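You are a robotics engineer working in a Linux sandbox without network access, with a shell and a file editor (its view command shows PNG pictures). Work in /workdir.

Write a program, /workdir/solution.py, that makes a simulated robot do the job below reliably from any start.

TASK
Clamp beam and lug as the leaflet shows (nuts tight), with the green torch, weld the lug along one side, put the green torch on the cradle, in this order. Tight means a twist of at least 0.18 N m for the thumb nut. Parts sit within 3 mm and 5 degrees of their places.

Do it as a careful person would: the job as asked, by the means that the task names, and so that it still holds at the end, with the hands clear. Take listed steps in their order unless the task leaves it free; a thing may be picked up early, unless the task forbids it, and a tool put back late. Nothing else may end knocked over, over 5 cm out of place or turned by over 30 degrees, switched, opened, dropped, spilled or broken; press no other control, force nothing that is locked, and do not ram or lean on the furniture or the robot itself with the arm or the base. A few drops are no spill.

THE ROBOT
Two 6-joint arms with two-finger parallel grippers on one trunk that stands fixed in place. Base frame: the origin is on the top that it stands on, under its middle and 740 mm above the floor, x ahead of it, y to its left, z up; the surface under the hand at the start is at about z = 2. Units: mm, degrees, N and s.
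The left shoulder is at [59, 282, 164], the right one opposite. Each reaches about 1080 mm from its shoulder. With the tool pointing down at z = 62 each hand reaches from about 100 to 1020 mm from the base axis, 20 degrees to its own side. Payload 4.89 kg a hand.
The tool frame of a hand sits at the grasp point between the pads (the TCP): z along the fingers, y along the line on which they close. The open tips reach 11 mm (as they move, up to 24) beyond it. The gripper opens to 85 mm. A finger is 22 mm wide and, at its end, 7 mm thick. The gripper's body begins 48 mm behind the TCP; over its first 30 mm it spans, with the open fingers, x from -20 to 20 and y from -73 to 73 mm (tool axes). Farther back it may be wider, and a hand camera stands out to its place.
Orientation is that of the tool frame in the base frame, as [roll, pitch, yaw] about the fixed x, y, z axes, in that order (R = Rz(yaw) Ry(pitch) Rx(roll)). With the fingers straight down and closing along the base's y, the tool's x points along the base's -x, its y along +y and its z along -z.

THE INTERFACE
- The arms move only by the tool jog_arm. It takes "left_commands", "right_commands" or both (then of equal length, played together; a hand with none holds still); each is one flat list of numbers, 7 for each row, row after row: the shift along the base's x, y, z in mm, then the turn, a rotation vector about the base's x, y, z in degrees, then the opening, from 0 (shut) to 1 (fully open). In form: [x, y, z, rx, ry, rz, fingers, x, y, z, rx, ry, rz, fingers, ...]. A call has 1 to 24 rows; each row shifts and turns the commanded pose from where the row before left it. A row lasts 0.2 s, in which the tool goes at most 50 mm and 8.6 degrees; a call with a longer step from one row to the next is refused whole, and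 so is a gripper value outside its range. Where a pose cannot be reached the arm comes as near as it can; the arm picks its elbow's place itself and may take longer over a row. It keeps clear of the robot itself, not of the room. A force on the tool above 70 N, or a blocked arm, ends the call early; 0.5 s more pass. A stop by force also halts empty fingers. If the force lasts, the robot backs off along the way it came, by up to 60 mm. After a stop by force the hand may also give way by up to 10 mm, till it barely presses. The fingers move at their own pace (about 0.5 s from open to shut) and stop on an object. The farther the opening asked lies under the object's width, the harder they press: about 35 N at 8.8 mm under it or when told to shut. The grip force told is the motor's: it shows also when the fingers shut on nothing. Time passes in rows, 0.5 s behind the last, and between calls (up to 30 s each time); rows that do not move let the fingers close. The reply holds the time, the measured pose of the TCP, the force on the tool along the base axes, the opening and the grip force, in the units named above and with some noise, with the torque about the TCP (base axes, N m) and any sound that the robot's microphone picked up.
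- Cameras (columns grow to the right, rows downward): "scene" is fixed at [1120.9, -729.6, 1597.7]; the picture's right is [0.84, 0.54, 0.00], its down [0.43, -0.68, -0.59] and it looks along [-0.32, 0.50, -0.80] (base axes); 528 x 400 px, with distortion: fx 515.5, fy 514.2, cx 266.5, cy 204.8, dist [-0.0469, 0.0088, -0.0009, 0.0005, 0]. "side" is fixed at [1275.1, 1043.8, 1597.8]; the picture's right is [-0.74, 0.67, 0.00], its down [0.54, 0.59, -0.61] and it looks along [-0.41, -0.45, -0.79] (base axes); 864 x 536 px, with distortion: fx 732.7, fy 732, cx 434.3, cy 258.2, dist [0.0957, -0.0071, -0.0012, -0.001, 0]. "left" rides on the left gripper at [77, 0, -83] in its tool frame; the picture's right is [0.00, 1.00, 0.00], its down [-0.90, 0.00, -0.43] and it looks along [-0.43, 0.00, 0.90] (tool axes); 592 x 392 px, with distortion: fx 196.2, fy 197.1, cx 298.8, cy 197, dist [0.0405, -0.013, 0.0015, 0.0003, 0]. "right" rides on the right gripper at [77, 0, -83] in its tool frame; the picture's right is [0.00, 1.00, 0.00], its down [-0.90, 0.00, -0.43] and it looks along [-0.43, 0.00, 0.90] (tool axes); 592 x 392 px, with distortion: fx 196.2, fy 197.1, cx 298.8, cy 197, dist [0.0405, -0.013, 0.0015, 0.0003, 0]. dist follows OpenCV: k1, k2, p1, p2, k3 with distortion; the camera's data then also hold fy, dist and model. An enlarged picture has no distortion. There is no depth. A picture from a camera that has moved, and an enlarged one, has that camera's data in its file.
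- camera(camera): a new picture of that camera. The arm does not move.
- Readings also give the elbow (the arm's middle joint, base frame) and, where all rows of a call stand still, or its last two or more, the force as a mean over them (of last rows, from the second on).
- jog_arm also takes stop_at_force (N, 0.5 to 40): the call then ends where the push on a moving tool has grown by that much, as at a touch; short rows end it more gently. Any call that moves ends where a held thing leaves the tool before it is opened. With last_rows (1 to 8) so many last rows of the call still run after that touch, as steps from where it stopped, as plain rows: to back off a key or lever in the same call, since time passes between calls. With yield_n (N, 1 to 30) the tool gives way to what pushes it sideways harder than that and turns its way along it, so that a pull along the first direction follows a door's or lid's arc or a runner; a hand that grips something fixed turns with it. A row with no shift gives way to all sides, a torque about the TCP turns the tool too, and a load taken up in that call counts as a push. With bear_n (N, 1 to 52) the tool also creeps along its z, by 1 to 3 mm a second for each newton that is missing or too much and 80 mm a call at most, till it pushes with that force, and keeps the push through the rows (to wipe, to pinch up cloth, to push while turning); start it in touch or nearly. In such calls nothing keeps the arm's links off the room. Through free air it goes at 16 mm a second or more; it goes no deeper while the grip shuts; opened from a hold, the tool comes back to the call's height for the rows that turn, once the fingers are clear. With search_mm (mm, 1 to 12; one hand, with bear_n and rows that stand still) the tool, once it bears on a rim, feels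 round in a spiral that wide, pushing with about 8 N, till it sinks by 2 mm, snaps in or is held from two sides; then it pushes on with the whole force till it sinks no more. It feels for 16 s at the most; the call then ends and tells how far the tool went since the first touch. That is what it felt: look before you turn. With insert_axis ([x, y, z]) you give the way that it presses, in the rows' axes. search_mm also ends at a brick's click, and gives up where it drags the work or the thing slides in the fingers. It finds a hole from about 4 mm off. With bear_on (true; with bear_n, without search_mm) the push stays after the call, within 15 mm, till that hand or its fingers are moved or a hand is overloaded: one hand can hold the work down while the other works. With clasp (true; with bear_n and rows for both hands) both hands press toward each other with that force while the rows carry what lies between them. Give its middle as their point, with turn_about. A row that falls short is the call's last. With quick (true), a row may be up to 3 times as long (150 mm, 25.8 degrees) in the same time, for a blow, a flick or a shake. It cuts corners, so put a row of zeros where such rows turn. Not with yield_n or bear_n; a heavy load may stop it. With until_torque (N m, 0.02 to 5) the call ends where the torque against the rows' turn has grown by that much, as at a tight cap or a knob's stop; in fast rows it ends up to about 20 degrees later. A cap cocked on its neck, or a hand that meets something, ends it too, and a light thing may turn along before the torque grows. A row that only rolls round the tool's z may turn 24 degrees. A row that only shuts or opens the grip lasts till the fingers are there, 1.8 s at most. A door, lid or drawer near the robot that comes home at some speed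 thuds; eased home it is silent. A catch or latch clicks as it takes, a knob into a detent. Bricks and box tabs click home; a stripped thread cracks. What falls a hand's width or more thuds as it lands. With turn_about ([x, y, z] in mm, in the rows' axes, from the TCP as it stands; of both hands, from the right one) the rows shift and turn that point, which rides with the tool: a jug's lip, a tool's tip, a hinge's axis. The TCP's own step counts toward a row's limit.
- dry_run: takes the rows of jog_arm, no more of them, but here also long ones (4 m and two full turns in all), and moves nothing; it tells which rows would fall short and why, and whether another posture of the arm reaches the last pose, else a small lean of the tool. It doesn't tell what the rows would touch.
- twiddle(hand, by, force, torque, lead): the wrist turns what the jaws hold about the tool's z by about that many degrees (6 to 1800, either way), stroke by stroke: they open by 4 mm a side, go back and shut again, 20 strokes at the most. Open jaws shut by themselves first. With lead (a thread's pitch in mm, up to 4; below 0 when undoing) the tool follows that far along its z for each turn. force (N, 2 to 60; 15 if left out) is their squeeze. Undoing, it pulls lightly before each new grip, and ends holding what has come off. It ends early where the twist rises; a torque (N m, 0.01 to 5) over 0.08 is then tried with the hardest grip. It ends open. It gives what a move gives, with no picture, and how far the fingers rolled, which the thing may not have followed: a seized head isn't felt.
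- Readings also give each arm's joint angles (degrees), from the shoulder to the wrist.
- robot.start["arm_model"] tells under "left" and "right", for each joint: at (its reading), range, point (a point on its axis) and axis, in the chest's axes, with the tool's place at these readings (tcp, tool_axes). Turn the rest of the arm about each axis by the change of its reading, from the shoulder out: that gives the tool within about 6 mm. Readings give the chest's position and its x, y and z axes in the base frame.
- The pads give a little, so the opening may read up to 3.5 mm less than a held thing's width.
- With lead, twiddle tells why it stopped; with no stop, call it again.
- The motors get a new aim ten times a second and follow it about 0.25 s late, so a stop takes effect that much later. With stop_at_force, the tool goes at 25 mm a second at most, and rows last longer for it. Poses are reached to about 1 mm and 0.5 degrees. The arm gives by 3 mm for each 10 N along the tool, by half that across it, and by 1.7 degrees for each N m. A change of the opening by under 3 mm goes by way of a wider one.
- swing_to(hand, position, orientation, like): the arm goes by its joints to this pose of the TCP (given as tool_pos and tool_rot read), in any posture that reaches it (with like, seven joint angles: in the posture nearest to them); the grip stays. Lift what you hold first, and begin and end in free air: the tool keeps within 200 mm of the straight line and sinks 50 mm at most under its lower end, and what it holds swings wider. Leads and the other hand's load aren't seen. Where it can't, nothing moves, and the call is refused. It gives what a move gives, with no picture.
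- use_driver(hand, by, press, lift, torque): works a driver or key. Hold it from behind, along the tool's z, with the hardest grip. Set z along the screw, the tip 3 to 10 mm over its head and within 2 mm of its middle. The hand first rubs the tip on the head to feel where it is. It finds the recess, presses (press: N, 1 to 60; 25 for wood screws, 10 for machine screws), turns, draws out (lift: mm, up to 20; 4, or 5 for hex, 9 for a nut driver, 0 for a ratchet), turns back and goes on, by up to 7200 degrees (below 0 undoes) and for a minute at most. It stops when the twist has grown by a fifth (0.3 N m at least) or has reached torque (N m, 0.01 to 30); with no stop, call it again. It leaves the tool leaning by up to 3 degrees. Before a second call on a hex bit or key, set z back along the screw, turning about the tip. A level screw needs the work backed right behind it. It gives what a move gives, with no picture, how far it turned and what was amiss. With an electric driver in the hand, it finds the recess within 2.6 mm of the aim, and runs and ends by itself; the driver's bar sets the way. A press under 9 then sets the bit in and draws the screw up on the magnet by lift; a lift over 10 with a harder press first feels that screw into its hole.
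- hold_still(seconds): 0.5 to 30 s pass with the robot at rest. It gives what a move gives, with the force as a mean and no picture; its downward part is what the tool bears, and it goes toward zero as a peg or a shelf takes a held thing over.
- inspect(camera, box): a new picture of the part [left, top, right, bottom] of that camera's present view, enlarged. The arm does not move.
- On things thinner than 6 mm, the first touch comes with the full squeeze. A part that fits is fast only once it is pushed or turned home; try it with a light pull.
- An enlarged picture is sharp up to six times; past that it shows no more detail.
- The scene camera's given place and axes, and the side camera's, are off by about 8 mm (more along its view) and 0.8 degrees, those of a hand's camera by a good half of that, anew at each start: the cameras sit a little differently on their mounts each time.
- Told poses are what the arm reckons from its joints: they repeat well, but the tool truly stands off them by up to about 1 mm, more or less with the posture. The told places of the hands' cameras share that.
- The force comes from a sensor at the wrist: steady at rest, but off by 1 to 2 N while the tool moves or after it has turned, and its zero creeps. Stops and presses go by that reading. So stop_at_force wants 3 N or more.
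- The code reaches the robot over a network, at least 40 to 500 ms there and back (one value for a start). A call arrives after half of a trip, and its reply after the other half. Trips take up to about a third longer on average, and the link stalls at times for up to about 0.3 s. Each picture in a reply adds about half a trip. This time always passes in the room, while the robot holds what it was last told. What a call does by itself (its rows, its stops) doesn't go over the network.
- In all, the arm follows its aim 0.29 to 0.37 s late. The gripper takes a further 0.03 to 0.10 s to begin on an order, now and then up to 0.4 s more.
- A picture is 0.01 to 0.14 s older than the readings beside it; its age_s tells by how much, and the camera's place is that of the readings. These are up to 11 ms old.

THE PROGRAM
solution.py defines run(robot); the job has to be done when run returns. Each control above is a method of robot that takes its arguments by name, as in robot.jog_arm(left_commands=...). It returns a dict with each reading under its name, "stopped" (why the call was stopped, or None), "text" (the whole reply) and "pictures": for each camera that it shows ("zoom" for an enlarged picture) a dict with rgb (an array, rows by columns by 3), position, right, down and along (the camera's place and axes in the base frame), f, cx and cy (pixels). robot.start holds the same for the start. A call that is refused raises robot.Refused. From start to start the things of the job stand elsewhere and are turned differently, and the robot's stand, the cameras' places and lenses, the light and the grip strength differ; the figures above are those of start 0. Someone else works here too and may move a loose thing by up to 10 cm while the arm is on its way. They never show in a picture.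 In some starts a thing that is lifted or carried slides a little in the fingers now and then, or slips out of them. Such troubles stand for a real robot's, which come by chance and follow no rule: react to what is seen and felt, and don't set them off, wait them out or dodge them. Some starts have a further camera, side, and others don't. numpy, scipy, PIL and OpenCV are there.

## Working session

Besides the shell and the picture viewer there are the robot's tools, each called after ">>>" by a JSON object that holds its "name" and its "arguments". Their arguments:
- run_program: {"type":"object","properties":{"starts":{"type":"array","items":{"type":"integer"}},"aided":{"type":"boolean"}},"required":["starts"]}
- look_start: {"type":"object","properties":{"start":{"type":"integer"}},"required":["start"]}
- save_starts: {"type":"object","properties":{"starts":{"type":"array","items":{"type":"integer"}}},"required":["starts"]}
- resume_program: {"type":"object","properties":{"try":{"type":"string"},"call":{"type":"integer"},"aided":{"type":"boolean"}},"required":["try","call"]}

Start 0 reads:
clock: 0.0
left_tool_pos: [653.6, 281.7, 272.0]
left_tool_rot: [180.0, 0.1, -180.0]
left_contact_force: [0.0, 0.0, 0.0]
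left_wrist_torque: [0.0, 0.0, 0.0]
left_opening: 85.2
left_grasp_force: 0.0
left_joint angles: [0.4, 14.6, 0.0, 84.4, 99.1, 90.0, 0.4]
left_elbow: [166.9, 412.0, 574.9]
right_tool_pos: [384.8, 53.0, 355.6]
right_tool_rot: [180.0, 0.0, -180.0]
right_contact_force: [0.0, 0.0, 0.0]
right_wrist_torque: [0.0, 0.0, 0.0]
right_opening: 85.2
right_grasp_force: 0.1
right_joint angles: [42.0, 8.9, 0.0, 79.0, 88.0, 90.0, 42.0]
right_elbow: [103.9, -371.1, 584.0]
chest position: [0.1, 0.0, 163.9]
chest axes: [[1.0, 0.0, 0.0], [0.0, 1.0, 0.0], [0.0, 0.0, 1.0]]
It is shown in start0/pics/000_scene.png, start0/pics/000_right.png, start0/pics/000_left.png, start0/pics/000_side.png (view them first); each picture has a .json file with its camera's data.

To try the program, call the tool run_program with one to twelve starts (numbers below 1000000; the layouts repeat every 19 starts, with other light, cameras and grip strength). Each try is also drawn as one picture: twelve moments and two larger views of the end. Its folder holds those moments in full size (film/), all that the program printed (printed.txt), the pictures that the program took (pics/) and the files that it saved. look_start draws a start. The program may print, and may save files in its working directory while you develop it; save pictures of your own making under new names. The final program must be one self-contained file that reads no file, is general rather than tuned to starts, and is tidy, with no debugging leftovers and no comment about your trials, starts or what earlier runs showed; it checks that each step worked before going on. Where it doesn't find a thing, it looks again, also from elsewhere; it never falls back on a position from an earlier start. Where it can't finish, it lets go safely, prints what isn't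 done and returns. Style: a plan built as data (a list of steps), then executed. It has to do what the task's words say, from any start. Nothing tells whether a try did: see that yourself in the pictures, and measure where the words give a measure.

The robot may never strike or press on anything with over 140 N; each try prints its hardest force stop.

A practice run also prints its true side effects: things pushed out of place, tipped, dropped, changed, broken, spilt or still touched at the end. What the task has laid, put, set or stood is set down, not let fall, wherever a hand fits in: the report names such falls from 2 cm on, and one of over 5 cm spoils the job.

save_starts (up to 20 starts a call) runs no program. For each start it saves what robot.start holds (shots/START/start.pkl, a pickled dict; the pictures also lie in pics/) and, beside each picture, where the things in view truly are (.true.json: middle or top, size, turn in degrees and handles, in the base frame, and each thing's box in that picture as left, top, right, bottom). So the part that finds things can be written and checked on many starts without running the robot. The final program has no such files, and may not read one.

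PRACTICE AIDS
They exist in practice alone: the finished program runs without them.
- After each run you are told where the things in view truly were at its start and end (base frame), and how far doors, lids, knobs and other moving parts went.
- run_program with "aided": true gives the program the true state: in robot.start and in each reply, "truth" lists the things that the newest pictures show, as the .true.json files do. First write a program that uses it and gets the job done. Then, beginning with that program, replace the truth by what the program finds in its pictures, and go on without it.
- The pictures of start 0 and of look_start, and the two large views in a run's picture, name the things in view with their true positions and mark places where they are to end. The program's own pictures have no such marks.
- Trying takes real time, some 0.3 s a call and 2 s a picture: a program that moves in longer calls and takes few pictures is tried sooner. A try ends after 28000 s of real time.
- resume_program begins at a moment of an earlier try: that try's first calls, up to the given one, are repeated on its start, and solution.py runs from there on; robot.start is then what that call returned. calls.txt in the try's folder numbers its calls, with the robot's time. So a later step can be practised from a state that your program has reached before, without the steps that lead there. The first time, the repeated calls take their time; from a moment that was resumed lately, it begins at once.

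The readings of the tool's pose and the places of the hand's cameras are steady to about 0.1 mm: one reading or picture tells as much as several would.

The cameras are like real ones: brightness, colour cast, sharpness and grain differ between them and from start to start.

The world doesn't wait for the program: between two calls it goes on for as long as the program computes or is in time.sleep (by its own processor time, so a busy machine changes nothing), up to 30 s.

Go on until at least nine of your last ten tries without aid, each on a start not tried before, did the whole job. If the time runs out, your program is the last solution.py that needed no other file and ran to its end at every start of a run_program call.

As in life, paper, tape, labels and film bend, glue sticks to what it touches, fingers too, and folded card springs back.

```bash
cd /workdir && ls -laR . | head -60 && cat start0/pics/*.json && nproc && free -g && python3 -V
```

```text
.:
total 16
drwxr-xr-x  4 agent agent 4096 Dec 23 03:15 .
drwxr-xr-x 22 root  root  4096 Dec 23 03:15 ..
drwxr-xr-x  2 agent agent 4096 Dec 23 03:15 pics
drwxr-xr-x  3 agent agent 4096 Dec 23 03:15 start0

./pics:
total 8
drwxr-xr-x 2 agent agent 4096 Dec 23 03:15 .
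drwxr-xr-x 4 agent agent 4096 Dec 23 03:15 ..

./start0:
total 12
drwxr-xr-x 3 agent agent 4096 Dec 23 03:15 .
drwxr-xr-x 4 agent agent 4096 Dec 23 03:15 ..
drwxr-xr-x 2 agent agent 4096 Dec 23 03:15 pics

./start0/pics:
total 1740
drwxr-xr-x 2 agent agent   4096 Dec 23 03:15 .
drwxr-xr-x 3 agent agent   4096 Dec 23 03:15 ..
-rw-r--r-- 1 agent agent    270 Jan  1  1970 000_left.json
-rw-r--r-- 1 agent agent 328481 Jan  1  1970 000_left.png
-rw-r--r-- 1 agent agent    262 Jan  1  1970 000_right.json
-rw-r--r-- 1 agent agent 374363 Jan  1  1970 000_right.png
-rw-r--r-- 1 agent agent    275 Jan  1  1970 000_scene.json
-rw-r--r-- 1 agent agent 323418 Jan  1  1970 000_scene.png
-rw-r--r-- 1 agent agent    277 Jan  1  1970 000_side.json
-rw-r--r-- 1 agent agent 721957 Jan  1  1970 000_side.png
{"position": [576.4, 282.0, 354.5], "right": [0.0018, 1.0, 0.0004], "down": [0.9025, -0.0018, 0.4307], "along": [0.4307, -0.0005, -0.9025], "f": 196.2, "cx": 298.8, "cy": 197.0, "fy": 197.1, "dist": [0.0405, -0.013, 0.0015, 0.0003, 0], "model": "radial", "age_s": 0.107}{"position": [307.9, 53.2, 438.1], "right": [0.0007, 1.0, 0.0], "down": [0.9029, -0.0007, 0.43], "along": [0.43, -0.0002, -0.9029], "f": 196.2, "cx": 298.8, "cy": 197.0, "fy": 197.1, "dist": [0.0405, -0.013, 0.0015, 0.0003, 0], "model": "radial", "age_s": 0.107}{"position": [1120.9, -729.6, 1597.7], "right": [0.8412, 0.5408, 0.0], "down": [0.435, -0.6767, -0.5941], "along": [-0.3212, 0.4997, -0.8044], "f": 515.5, "cx": 266.5, "cy": 204.8, "fy": 514.2, "dist": [-0.0469, 0.0088, -0.0009, 0.0005, 0], "model": "radial", "age_s": 0.124}{"position": [1275.1, 1043.8, 1597.8], "right": [-0.7379, 0.6749, 0.0], "down": [0.5351, 0.5851, -0.6094], "along": [-0.4113, -0.4497, -0.7929], "f": 732.7, "cx": 434.3, "cy": 258.2, "fy": 732.0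, "dist": [0.0957, -0.0071, -0.0012, -0.001, 0], "model": "radial", "age_s": 0.113}2
               total        used        free      shared  buff/cache   available
Mem:               3           0           3           0           0           3
Swap:              0           0           0
Python 3.13.15
```

View /workdir/start0/pics/000_scene.png

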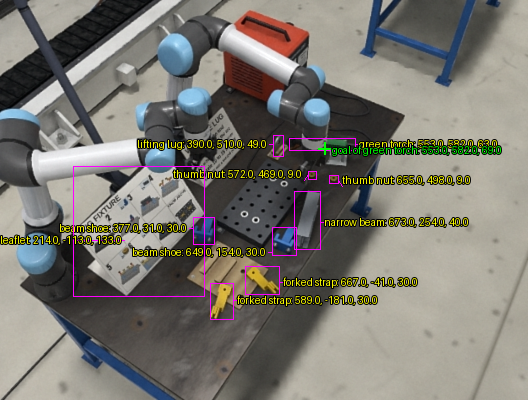

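View /workdir/start0/pics/000_right.png

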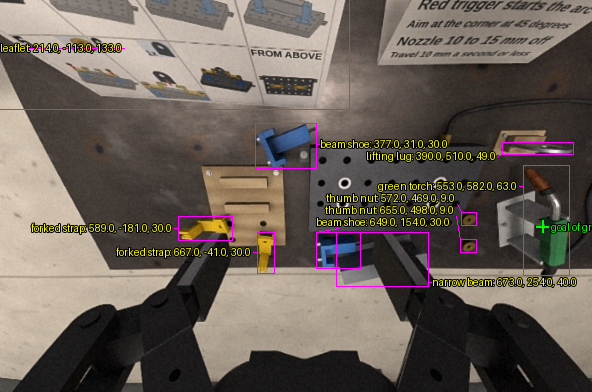

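View /workdir/start0/pics/000_left.png

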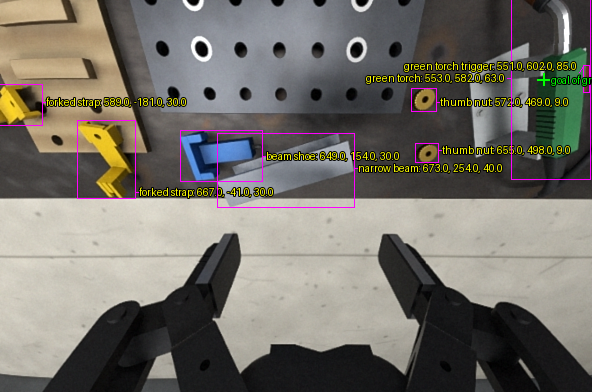

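View /workdir/start0/pics/000_side.png

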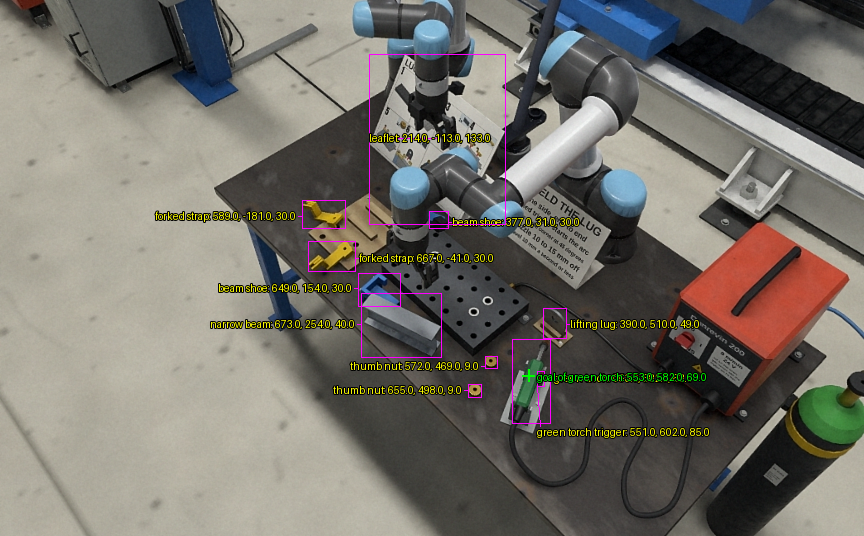

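>>> {"name": "save_starts", "arguments": {"starts": [0,1,2,3,4,5,6,7,8,9,10,11,12,13,14,15,16,17,18]}}

```text
shots/0: start.pkl, pics/000_scene.true.json, pics/000_right.true.json, pics/000_left.true.json, pics/000_side.true.json
shots/1: start.pkl, pics/000_scene.true.json, pics/000_right.true.json, pics/000_left.true.json, pics/000_side.true.json
shots/2: start.pkl, pics/000_scene.true.json, pics/000_right.true.json, pics/000_left.true.json, pics/000_side.true.json
shots/3: start.pkl, pics/000_scene.true.json, pics/000_right.true.json, pics/000_left.true.json, pics/000_side.true.json
shots/4: start.pkl, pics/000_scene.true.json, pics/000_right.true.json, pics/000_left.true.json, pics/000_side.true.json
shots/5: start.pkl, pics/000_scene.true.json, pics/000_right.true.json, pics/000_left.true.json, pics/000_side.true.json
shots/6: start.pkl, pics/000_scene.true.json, pics/000_right.true.json, pics/000_left.true.json, pics/000_side.true.json
shots/7: start.pkl, pics/000_scene.true.json, pics/000_right.true.json, pics/000_left.true.json, pics/000_side.true.json
shots/8: start.pkl, pics/000_scene.true.json, pics/000_right.true.json, pics/000_left.true.json, pics/000_side.true.json
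shots/9: start.pkl, pics/000_scene.true.json, pics/000_right.true.json, pics/000_left.true.json, pics/000_side.true.json
shots/10: start.pkl, pics/000_scene.true.json, pics/000_right.true.json, pics/000_left.true.json, pics/000_side.true.json
shots/11: start.pkl, pics/000_scene.true.json, pics/000_right.true.json, pics/000_left.true.json, pics/000_side.true.json
shots/12: start.pkl, pics/000_scene.true.json, pics/000_right.true.json, pics/000_left.true.json, pics/000_side.true.json
shots/13: start.pkl, pics/000_scene.true.json, pics/000_right.true.json, pics/000_left.true.json, pics/000_side.true.json
shots/14: start.pkl, pics/000_scene.true.json, pics/000_right.true.json, pics/000_left.true.json, pics/000_side.true.json
shots/15: start.pkl, pics/000_scene.true.json, pics/000_right.true.json, pics/000_left.true.json, pics/000_side.true.json
shots/16: start.pkl, pics/000_scene.true.json, pics/000_right.true.json, pics/000_left.true.json, pics/000_side.true.json
shots/17: start.pkl, pics/000_scene.true.json, pics/000_right.true.json, pics/000_left.true.json, pics/000_side.true.json
shots/18: start.pkl, pics/000_scene.true.json, pics/000_right.true.json, pics/000_left.true.json, pics/000_side.true.json
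```

```bash
cd /workdir && cat > solution.py <<'EOF'
def run(robot):
    print(robot.start.keys())
    print(robot.start['text'])
    print(robot.start['arm_model'])
    print(robot.start.get('truth'))
    for cam, box in [('scene',[70,160,210,300]),('side',[500,170,630,300]),('right',[100,0,340,110]),('scene',[180,170,340,330]),('side',[480,290,600,440]),('side',[290,180,450,360])]:
        r = robot.inspect(camera=cam, box=box)
        print(r['text'], {k:(v if k!='rgb' else v.shape) for k,v in r['pictures']['zoom'].items()})
EOF
```

```text
(no output)
```

>>> {"name": "run_program", "arguments": {"starts": [0], "aided": true}}

```text
start 0: the program ran to its end; ended at 4 s after 6 calls; force stops 0; side effects: none; picture: runs/002_start0/film.png
truly, at the start (base frame, mm): beam shoe middle [377.0, 31.0, 30.0], turned -69.0 degrees; forked strap middle [589.0, -181.0, 30.0], turned 104.0 degrees; beam shoe middle [649.0, 154.0, 30.0], turned -83.0 degrees; forked strap middle [667.0, -41.0, 30.0], turned 172.0 degrees; narrow beam middle [673.0, 254.0, 40.0], turned 107.0 degrees; lifting lug middle [390.0, 510.0, 49.0], turned 90.0 degrees; thumb nut middle [655.0, 498.0, 9.0], turned -53.0 degrees; thumb nut middle [572.0, 469.0, 9.0], turned 76.0 degrees; green torch middle [553.0, 582.0, 63.0], turned 115.0 degrees; cradle top [553.0, 582.0, 69.0], turned 115.0 degrees; leaflet middle [214.0, -113.0, 133.0], turned 87.0 degrees; green torch trigger middle [551.0, 602.0, 85.0], slid to -0.0 (shut 0.0, open 5.0)
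truly, at the end (base frame, mm): beam shoe middle [377.0, 31.0, 30.0], turned -69.0 degrees; forked strap middle [589.0, -181.0, 30.0], turned 104.0 degrees; beam shoe middle [649.0, 154.0, 30.0], turned -83.0 degrees; forked strap middle [667.0, -41.0, 30.0], turned 172.0 degrees; narrow beam middle [673.0, 254.0, 40.0], turned 107.0 degrees; lifting lug middle [390.0, 510.0, 49.0], turned 90.0 degrees; thumb nut middle [655.0, 498.0, 9.0], turned -53.0 degrees; thumb nut middle [572.0, 469.0, 9.0], turned 76.0 degrees; green torch middle [553.0, 582.0, 63.0], turned 115.0 degrees; cradle top [553.0, 582.0, 69.0], turned 115.0 degrees; leaflet middle [214.0, -113.0, 133.0], turned 87.0 degrees; green torch trigger middle [551.0, 602.0, 85.0], slid to -0.0 (shut 0.0, open 5.0)
truly, parts that move: green torch trigger slides from 0 (shut) to 5 (open) mm: -0 at the start, -0 to -0 on the way, -0 at the end
e': 'thumb nut', 'centre': [572.0, 469.0, 9.0], 'size': [29.0, 29.0, 17.0], 'yaw': 76.0, 'tilt': 0, 'foot_top_z': [0.0, 17.0]}, {'name': 'green torch', 'centre': [553.0, 582.0, 63.0], 'size': [30.0, 259.0, 75.0], 'yaw': 115.0, 'tilt': 0, 'foot_top_z': [25.0, 101.0]}, {'name': 'cradle', 'top': [553.0, 582.0, 69.0], 'size': [80.0, 300.0], 'yaw': 115.0}, {'name': 'leaflet', 'centre': [214.0, -113.0, 133.0], 'size': [420.0, 193.0, 265.0], 'yaw': 87.0, 'tilt': 0, 'foot_top_z': [0.0, 265.0]}, {'name': 'green torch trigger', 'centre': [551.0, 602.0, 85.0], 'handles': [[550.0, 605.0, 85.0]], 'moves': 'slides', 'axis': [0.42, -0.91, 0.0], 'now': -0.0, 'shut_open': [0.0, 5.0]}]
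2.82 times; it has an f, cx and cy of its own {'position': array([1120.9, -729.6, 1597.7]), 'right': array([0.8412, 0.5408, 0.    ]), 'down': array([ 0.435 , -0.6767, -0.5941]), 'along': array([-0.3212,  0.4997, -0.8044]), 'f': 1453.4, 'cx': 623.2, 'cy': 127.2, 'age_s': 0.114, 'rgb': (399, 528, 3)}
4.14 times; it has an f, cx and cy of its own {'position': array([1275.1, 1043.8, 1597.8]), 'right': array([-0.7379,  0.6749,  0.    ]), 'down': array([ 0.5351,  0.5851, -0.6094]), 'along': array([-0.4113, -0.4497, -0.7929]), 'f': 3031.8, 'cx': -106.0, 'cy': 364.3, 'age_s': 0.099, 'rgb': (538, 864, 3)}
2.52 times; it has an f, cx and cy of its own {'position': array([307.9,  53.2, 438.1]), 'right': array([7.e-04, 1.e+00, 0.e+00]), 'down': array([ 9.029e-01, -7.000e-04,  4.299e-01]), 'along': array([ 4.299e-01, -3.000e-04, -9.029e-01]), 'f': 494.7, 'cx': 488.8, 'cy': 515.6, 'age_s': 0.111, 'rgb': (393, 592, 3)}
2.48 times; it has an f, cx and cy of its own {'position': array([1120.9, -729.6, 1597.7]), 'right': array([0.8412, 0.5408, 0.    ]), 'down': array([ 0.435 , -0.6767, -0.5941]), 'along': array([-0.3212,  0.4997, -0.8044]), 'f': 1277.6, 'cx': 280.2, 'cy': 86.4, 'age_s': 0.119, 'rgb': (399, 528, 3)}
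3.60 times; it has an f, cx and cy of its own {'position': array([1275.1, 1043.8, 1597.8]), 'right': array([-0.7379,  0.6749,  0.    ]), 'down': array([ 0.5351,  0.5851, -0.6094]), 'along': array([-0.4113, -0.4497, -0.7929]), 'f': 2637.9, 'cx': 53.0, 'cy': -114.2, 'age_s': 0.096, 'rgb': (538, 864, 3)}
2.99 times; it has an f, cx and cy of its own {'position': array([1275.1, 1043.8, 1597.8]), 'right': array([-0.7379,  0.6749,  0.    ]), 'down': array([ 0.5351,  0.5851, -0.6094]), 'along': array([-0.4113, -0.4497, -0.7929]), 'f': 2189.0, 'cx': 623.2, 'cy': 233.4, 'age_s': 0.114, 'rgb': (538, 864, 3)}
```

```bash
cd /workdir && ls -R runs/002_start0; head -c 6000 runs/002_start0/printed.txt; echo; cat shots/0/pics/000_side.true.json; python3 -c "import cv2,scipy,numpy;print(cv2.__version__,scipy.__version__,numpy.__version__)"; pip list 2>/dev/null
```

```text
runs/002_start0:
calls.txt
film
film.png
pics
printed.txt
solution.py

runs/002_start0/film:
00_0s.png
01_0s.png
02_0s.png
03_0s.png
04_0s.png
05_0s.png
06_4s.png
07_4s.png
08_4s.png
09_4s.png
10_4s.png
11_4s.png

runs/002_start0/pics:
000_left.json
000_left.png
000_right.json
000_right.png
000_scene.json
000_scene.png
000_side.json
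000_side.png
001_zoom.json
001_zoom.png
002_zoom.json
002_zoom.png
003_zoom.json
003_zoom.png
004_zoom.json
004_zoom.png
005_zoom.json
005_zoom.png
006_zoom.json
006_zoom.png
dict_keys(['stopped', 'text', 'clock', 'left_tool_pos', 'left_tool_rot', 'left_contact_force', 'left_wrist_torque', 'left_opening', 'left_grasp_force', 'left_joint angles', 'left_elbow', 'right_tool_pos', 'right_tool_rot', 'right_contact_force', 'right_wrist_torque', 'right_opening', 'right_grasp_force', 'right_joint angles', 'right_elbow', 'chest position', 'chest axes', 'truth', 'pictures', 'arm_model'])
clock: 0.0
left_tool_pos: [653.6, 281.7, 272.0]
left_tool_rot: [180.0, 0.1, -180.0]
left_contact_force: [0.0, 0.0, 0.0]
left_wrist_torque: [0.0, 0.0, 0.0]
left_opening: 85.2
left_grasp_force: 0.0
left_joint angles: [0.4, 14.6, 0.0, 84.4, 99.1, 90.0, 0.4]
left_elbow: [166.9, 412.0, 574.9]
right_tool_pos: [384.8, 53.0, 355.6]
right_tool_rot: [180.0, 0.0, -180.0]
right_contact_force: [0.0, 0.0, 0.0]
right_wrist_torque: [0.0, 0.0, 0.0]
right_opening: 85.2
right_grasp_force: 0.1
right_joint angles: [42.0, 8.9, 0.0, 79.0, 88.0, 90.0, 42.0]
right_elbow: [103.9, -371.1, 584.0]
chest position: [0.1, 0.0, 163.9]
chest axes: [[1.0, 0.0, 0.0], [0.0, 1.0, 0.0], [0.0, 0.0, 1.0]]
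{'left': {'at': [0.42, 14.58, 0.0, 84.42, 99.05, 90.03, 0.39], 'range': [[-170.0, 170.0], [-95.0, 112.0], [0.0, 0.0], [2.0, 164.0], [-66.0, 273.0], [-170.0, 170.0], [-175.0, 175.0]], 'point': [[60.0, 420.0, 0.0], [59.0, 282.0, 0.0], [59.0, 282.0, 0.0], [166.9, 412.2, 411.3], [554.1, 409.4, 350.0], [553.2, 282.4, 350.0], [653.3, 281.7, 250.1]], 'axis': [[0.0, 0.0, -1.0], [0.0073, 1.0, 0.0], [0.0, 0.0, 0.0], [0.0073, 1.0, 0.0], [-0.0073, -1.0, 0.0], [1.0, -0.0073, 0.0009], [-0.0009, -0.0006, 1.0]], 'slides': [False, False, False, False, False, False, False], 'tcp': [653.4, 281.8, 108.1], 'tool_axes': [[-1.0, 0.0006, -0.0009], [0.0006, 1.0, 0.0006], [0.0009, 0.0006, -1.0]]}, 'right': {'at': [42.04, 8.95, 0.0, 79.03, 88.0, 90.01, 42.02], 'range': [[-170.0, 170.0], [-95.0, 112.0], [0.0, 0.0], [2.0, 164.0], [-66.0, 273.0], [-170.0, 170.0], [-175.0, 175.0]], 'point': [[60.0, -420.0, 0.0], [-32.4, -317.5, 0.0], [-32.4, -317.5, 0.0], [104.4, -370.5, 419.9], [395.3, -108.2, 433.7], [310.3, -13.9, 433.7], [384.6, 53.1, 333.8]], 'axis': [[0.0, 0.0, 1.0], [-0.6697, 0.7427, 0.0], [0.0, 0.0, 0.0], [-0.6697, 0.7427, 0.0], [0.6697, -0.7427, 0.0], [-0.7427, -0.6697, -0.0005], [0.0005, 0.0001, -1.0]], 'slides': [False, False, False, False, False, False, False], 'tcp': [384.7, 53.1, 191.8], 'tool_axes': [[-1.0, -0.0003, -0.0005], [-0.0003, 1.0, 0.0001], [0.0005, 0.0001, -1.0]]}}
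[{'name': 'beam shoe', 'centre': [377.0, 31.0, 30.0], 'size': [60.0, 68.0, 116.0], 'yaw': -69.0, 'tilt': 90, 'foot_top_z': [0.0, 60.0]}, {'name': 'forked strap', 'centre': [589.0, -181.0, 30.0], 'size': [114.0, 41.0, 58.0], 'yaw': 104.0, 'tilt': 23, 'foot_top_z': [-19.0, 79.0]}, {'name': 'beam shoe', 'centre': [649.0, 154.0, 30.0], 'size': [60.0, 68.0, 116.0], 'yaw': -83.0, 'tilt': 90, 'foot_top_z': [0.0, 60.0]}, {'name': 'forked strap', 'centre': [667.0, -41.0, 30.0], 'size': [114.0, 41.0, 58.0], 'yaw': 172.0, 'tilt': 23, 'foot_top_z': [-19.0, 79.0]}, {'name': 'narrow beam', 'centre': [673.0, 254.0, 40.0], 'size': [200.0, 46.0, 80.0], 'yaw': 107.0, 'tilt': 0, 'foot_top_z': [0.0, 80.0]}, {'name': 'lifting lug', 'centre': [390.0, 510.0, 49.0], 'size': [64.0, 6.0, 82.0], 'yaw': 90.0, 'tilt': 0, 'foot_top_z': [8.0, 90.0]}, {'name': 'thumb nut', 'centre': [655.0, 498.0, 9.0], 'size': [29.0, 29.0, 17.0], 'yaw': -53.0, 'tilt': 0, 'foot_top_z': [0.0, 17.0]}, {'name': 'thumb nut', 'centre': [572.0, 469.0, 9.0], 'size': [29.0, 29.0, 17.0], 'yaw': 76.0, 'tilt': 0, 'foot_top_z': [0.0, 17.0]}, {'name': 'green torch', 'centre': [553.0, 582.0, 63.0], 'size': [30.0, 259.0, 75.0], 'yaw': 115.0, 'tilt': 0, 'foot_top_z': [25.0, 101.0]}, {'name': 'cradle', 'top': [553.0, 582.0, 69.0], 'size': [80.0, 300.0], 'yaw': 115.0}, {'name': 'leaflet', 'centre': [214.0, -113.0, 133.0], 'size': [420.0, 193.0, 265.0], 'yaw': 87.0, 'tilt': 0, 'foot_top_z': [0.0, 265.0]}, {'name': 'green torch trigger', 'centre': [551.0, 602.0, 85.0], 'handles': [[550.0, 605.0, 85.0]], 'moves': 'slides', 'axis': [0.42, -0.91, 0.0], 'now': -0.0, 'shut_open': [0.0, 5.0]}]
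2.82 times; it has an f, cx and cy of its own {'position': array([1120.9, -729.6, 1597.7]), 'right': array([0.8412, 0.5408, 0.    ]), 'down': array([ 0.435 , -0.6767, -0.5941]), 'along': array([-0.3212,  0.4997, -0.8044]), 'f': 1453.4, 'cx': 623.2, 'cy': 127.2, 'age_s': 0.114, 'rgb': (399, 528, 3)}
4.14 times; it has an f, cx and cy of its own {'position': array([1275.1, 1043.8, 1597.8]), 'right': array([-0.7379,  0.6749,  0.    ]), 'down': array([ 0.5351,  0.5851, -0.6094]), 'along': array([-0.4113, -0.4497, -0.7929]), 'f': 3031.8, 'cx': -106.0, 'cy': 364.3, 'age_s': 0.099, 'rgb': (538, 864, 3)}
2.52 times; it has an f, cx and cy of its own {'position': array([307.9,  53.2, 438.1]), 'right': array([7.e-04, 1.e+00, 0.e+00]), 'down': array([ 9.029e-01, -7.000e-04,  4.299e-01]), 'along': array([ 4.299e-01, -3.000e-04, -9.029e-01]), 'f': 494.7, 'cx': 488.8, 'cy': 515.6, 'age_s': 0.111, 'rgb': (393, 592, 3)}
2.48 times; it has an f, cx and cy of its own {'position': array([1120.9, -729.6, 1597.7]), 'right': array([0.8412, 0.5408, 0.    ]), 'down': array([ 0.435 , -0.6767, -0.5941]), 'along': array([-0.3212,  0.4997, -0.8044]), 'f': 1277.6, 'cx': 280.2, 'cy': 86.4, 'age_s': 0.119, 'rgb': (399, 528, 3)}
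3.60 times; it has an f, cx and cy of its own {'position': array([1275.1, 1043.8, 1597.8]), 'right': array([-0.7379,  0.6749,  0.    ]), 'down': array([ 0.5351,  0.5851, -0.6094]), 'along': array([-0.4113, -0.4497, -0.7929]), 'f': 2637.9, 'cx': 53.0, 'cy': -114.2, 'age_s': 0.096, 'rgb': (538, 864, 3)}
2.99 times; it has an f, cx and cy of its own {'position': array([1275.1, 1043.8, 1597.8]), 'right': array([-0.7379,  0.6749,  0.    ]), 'down': array([ 0.5351,  0.5851, -0.6094]), 'along': array([-0.4113, -0.4497, -0.7929]), 'f': 2189.0, 'cx': 623.2, 'cy': 233.4, 'age_s': 0.114, 'rgb': (538, 864, 3)}

{"time_s": 0.0, "things": [{"name": "beam shoe", "centre": [377.0, 31.0, 30.0], "size": [60.0, 68.0, 116.0], "yaw": -69.0, "tilt": 90, "foot_top_z": [0.0, 60.0], "box": [429, 211, 448, 228]}, {"name": "forked strap", "centre": [589.0, -181.0, 30.0], "size": [114.0, 41.0, 58.0], "yaw": 104.0, "tilt": 23, "foot_top_z": [-19.0, 79.0], "box": [302, 200, 345, 228]}, {"name": "beam shoe", "centre": [649.0, 154.0, 30.0], "size": [60.0, 68.0, 116.0], "yaw": -83.0, "tilt": 90, "foot_top_z": [0.0, 60.0], "box": [358, 273, 400, 306]}, {"name": "forked strap", "centre": [667.0, -41.0, 30.0], "size": [114.0, 41.0, 58.0], "yaw": 172.0, "tilt": 23, "foot_top_z": [-19.0, 79.0], "box": [308, 241, 355, 271]}, {"name": "narrow beam", "centre": [673.0, 254.0, 40.0], "size": [200.0, 46.0, 80.0], "yaw": 107.0, "tilt": 0, "foot_top_z": [0.0, 80.0], "box": [361, 293, 441, 357]}, {"name": "lifting lug", "centre": [390.0, 510.0, 49.0], "size": [64.0, 6.0, 82.0], "yaw": 90.0, "tilt": 0, "foot_top_z": [8.0, 90.0], "box": [543, 308, 566, 338]}, {"name": "thumb nut", "centre": [655.0, 498.0, 9.0], "size": [29.0, 29.0, 17.0], "yaw": -53.0, "tilt": 0, "foot_top_z": [0.0, 17.0], "box": [468, 384, 481, 397]},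 {"name": "thumb nut", "centre": [572.0, 469.0, 9.0], "size": [29.0, 29.0, 17.0], "yaw": 76.0, "tilt": 0, "foot_top_z": [0.0, 17.0], "box": [485, 356, 497, 368]}, {"name": "green torch", "centre": [553.0, 582.0, 63.0], "size": [30.0, 259.0, 75.0], "yaw": 115.0, "tilt": 0, "foot_top_z": [25.0, 101.0], "box": [512, 339, 550, 423]}, {"name": "cradle", "top": [553.0, 582.0, 69.0], "size": [80.0, 300.0], "yaw": 115.0}, {"name": "leaflet", "centre": [214.0, -113.0, 133.0], "size": [420.0, 193.0, 265.0], "yaw": 87.0, "tilt": 0, "foot_top_z": [0.0, 265.0], "box": [369, 54, 505, 224]}, {"name": "green torch trigger", "centre": [551.0, 602.0, 85.0], "handles": [[550.0, 605.0, 85.0]], "moves": "slides", "axis": [0.42, -0.91, 0.0], "now": -0.0, "shut_open": [0.0, 5.0], "box": [537, 371, 544, 386]}]}4.12.0 1.16.1 2.3.5
```

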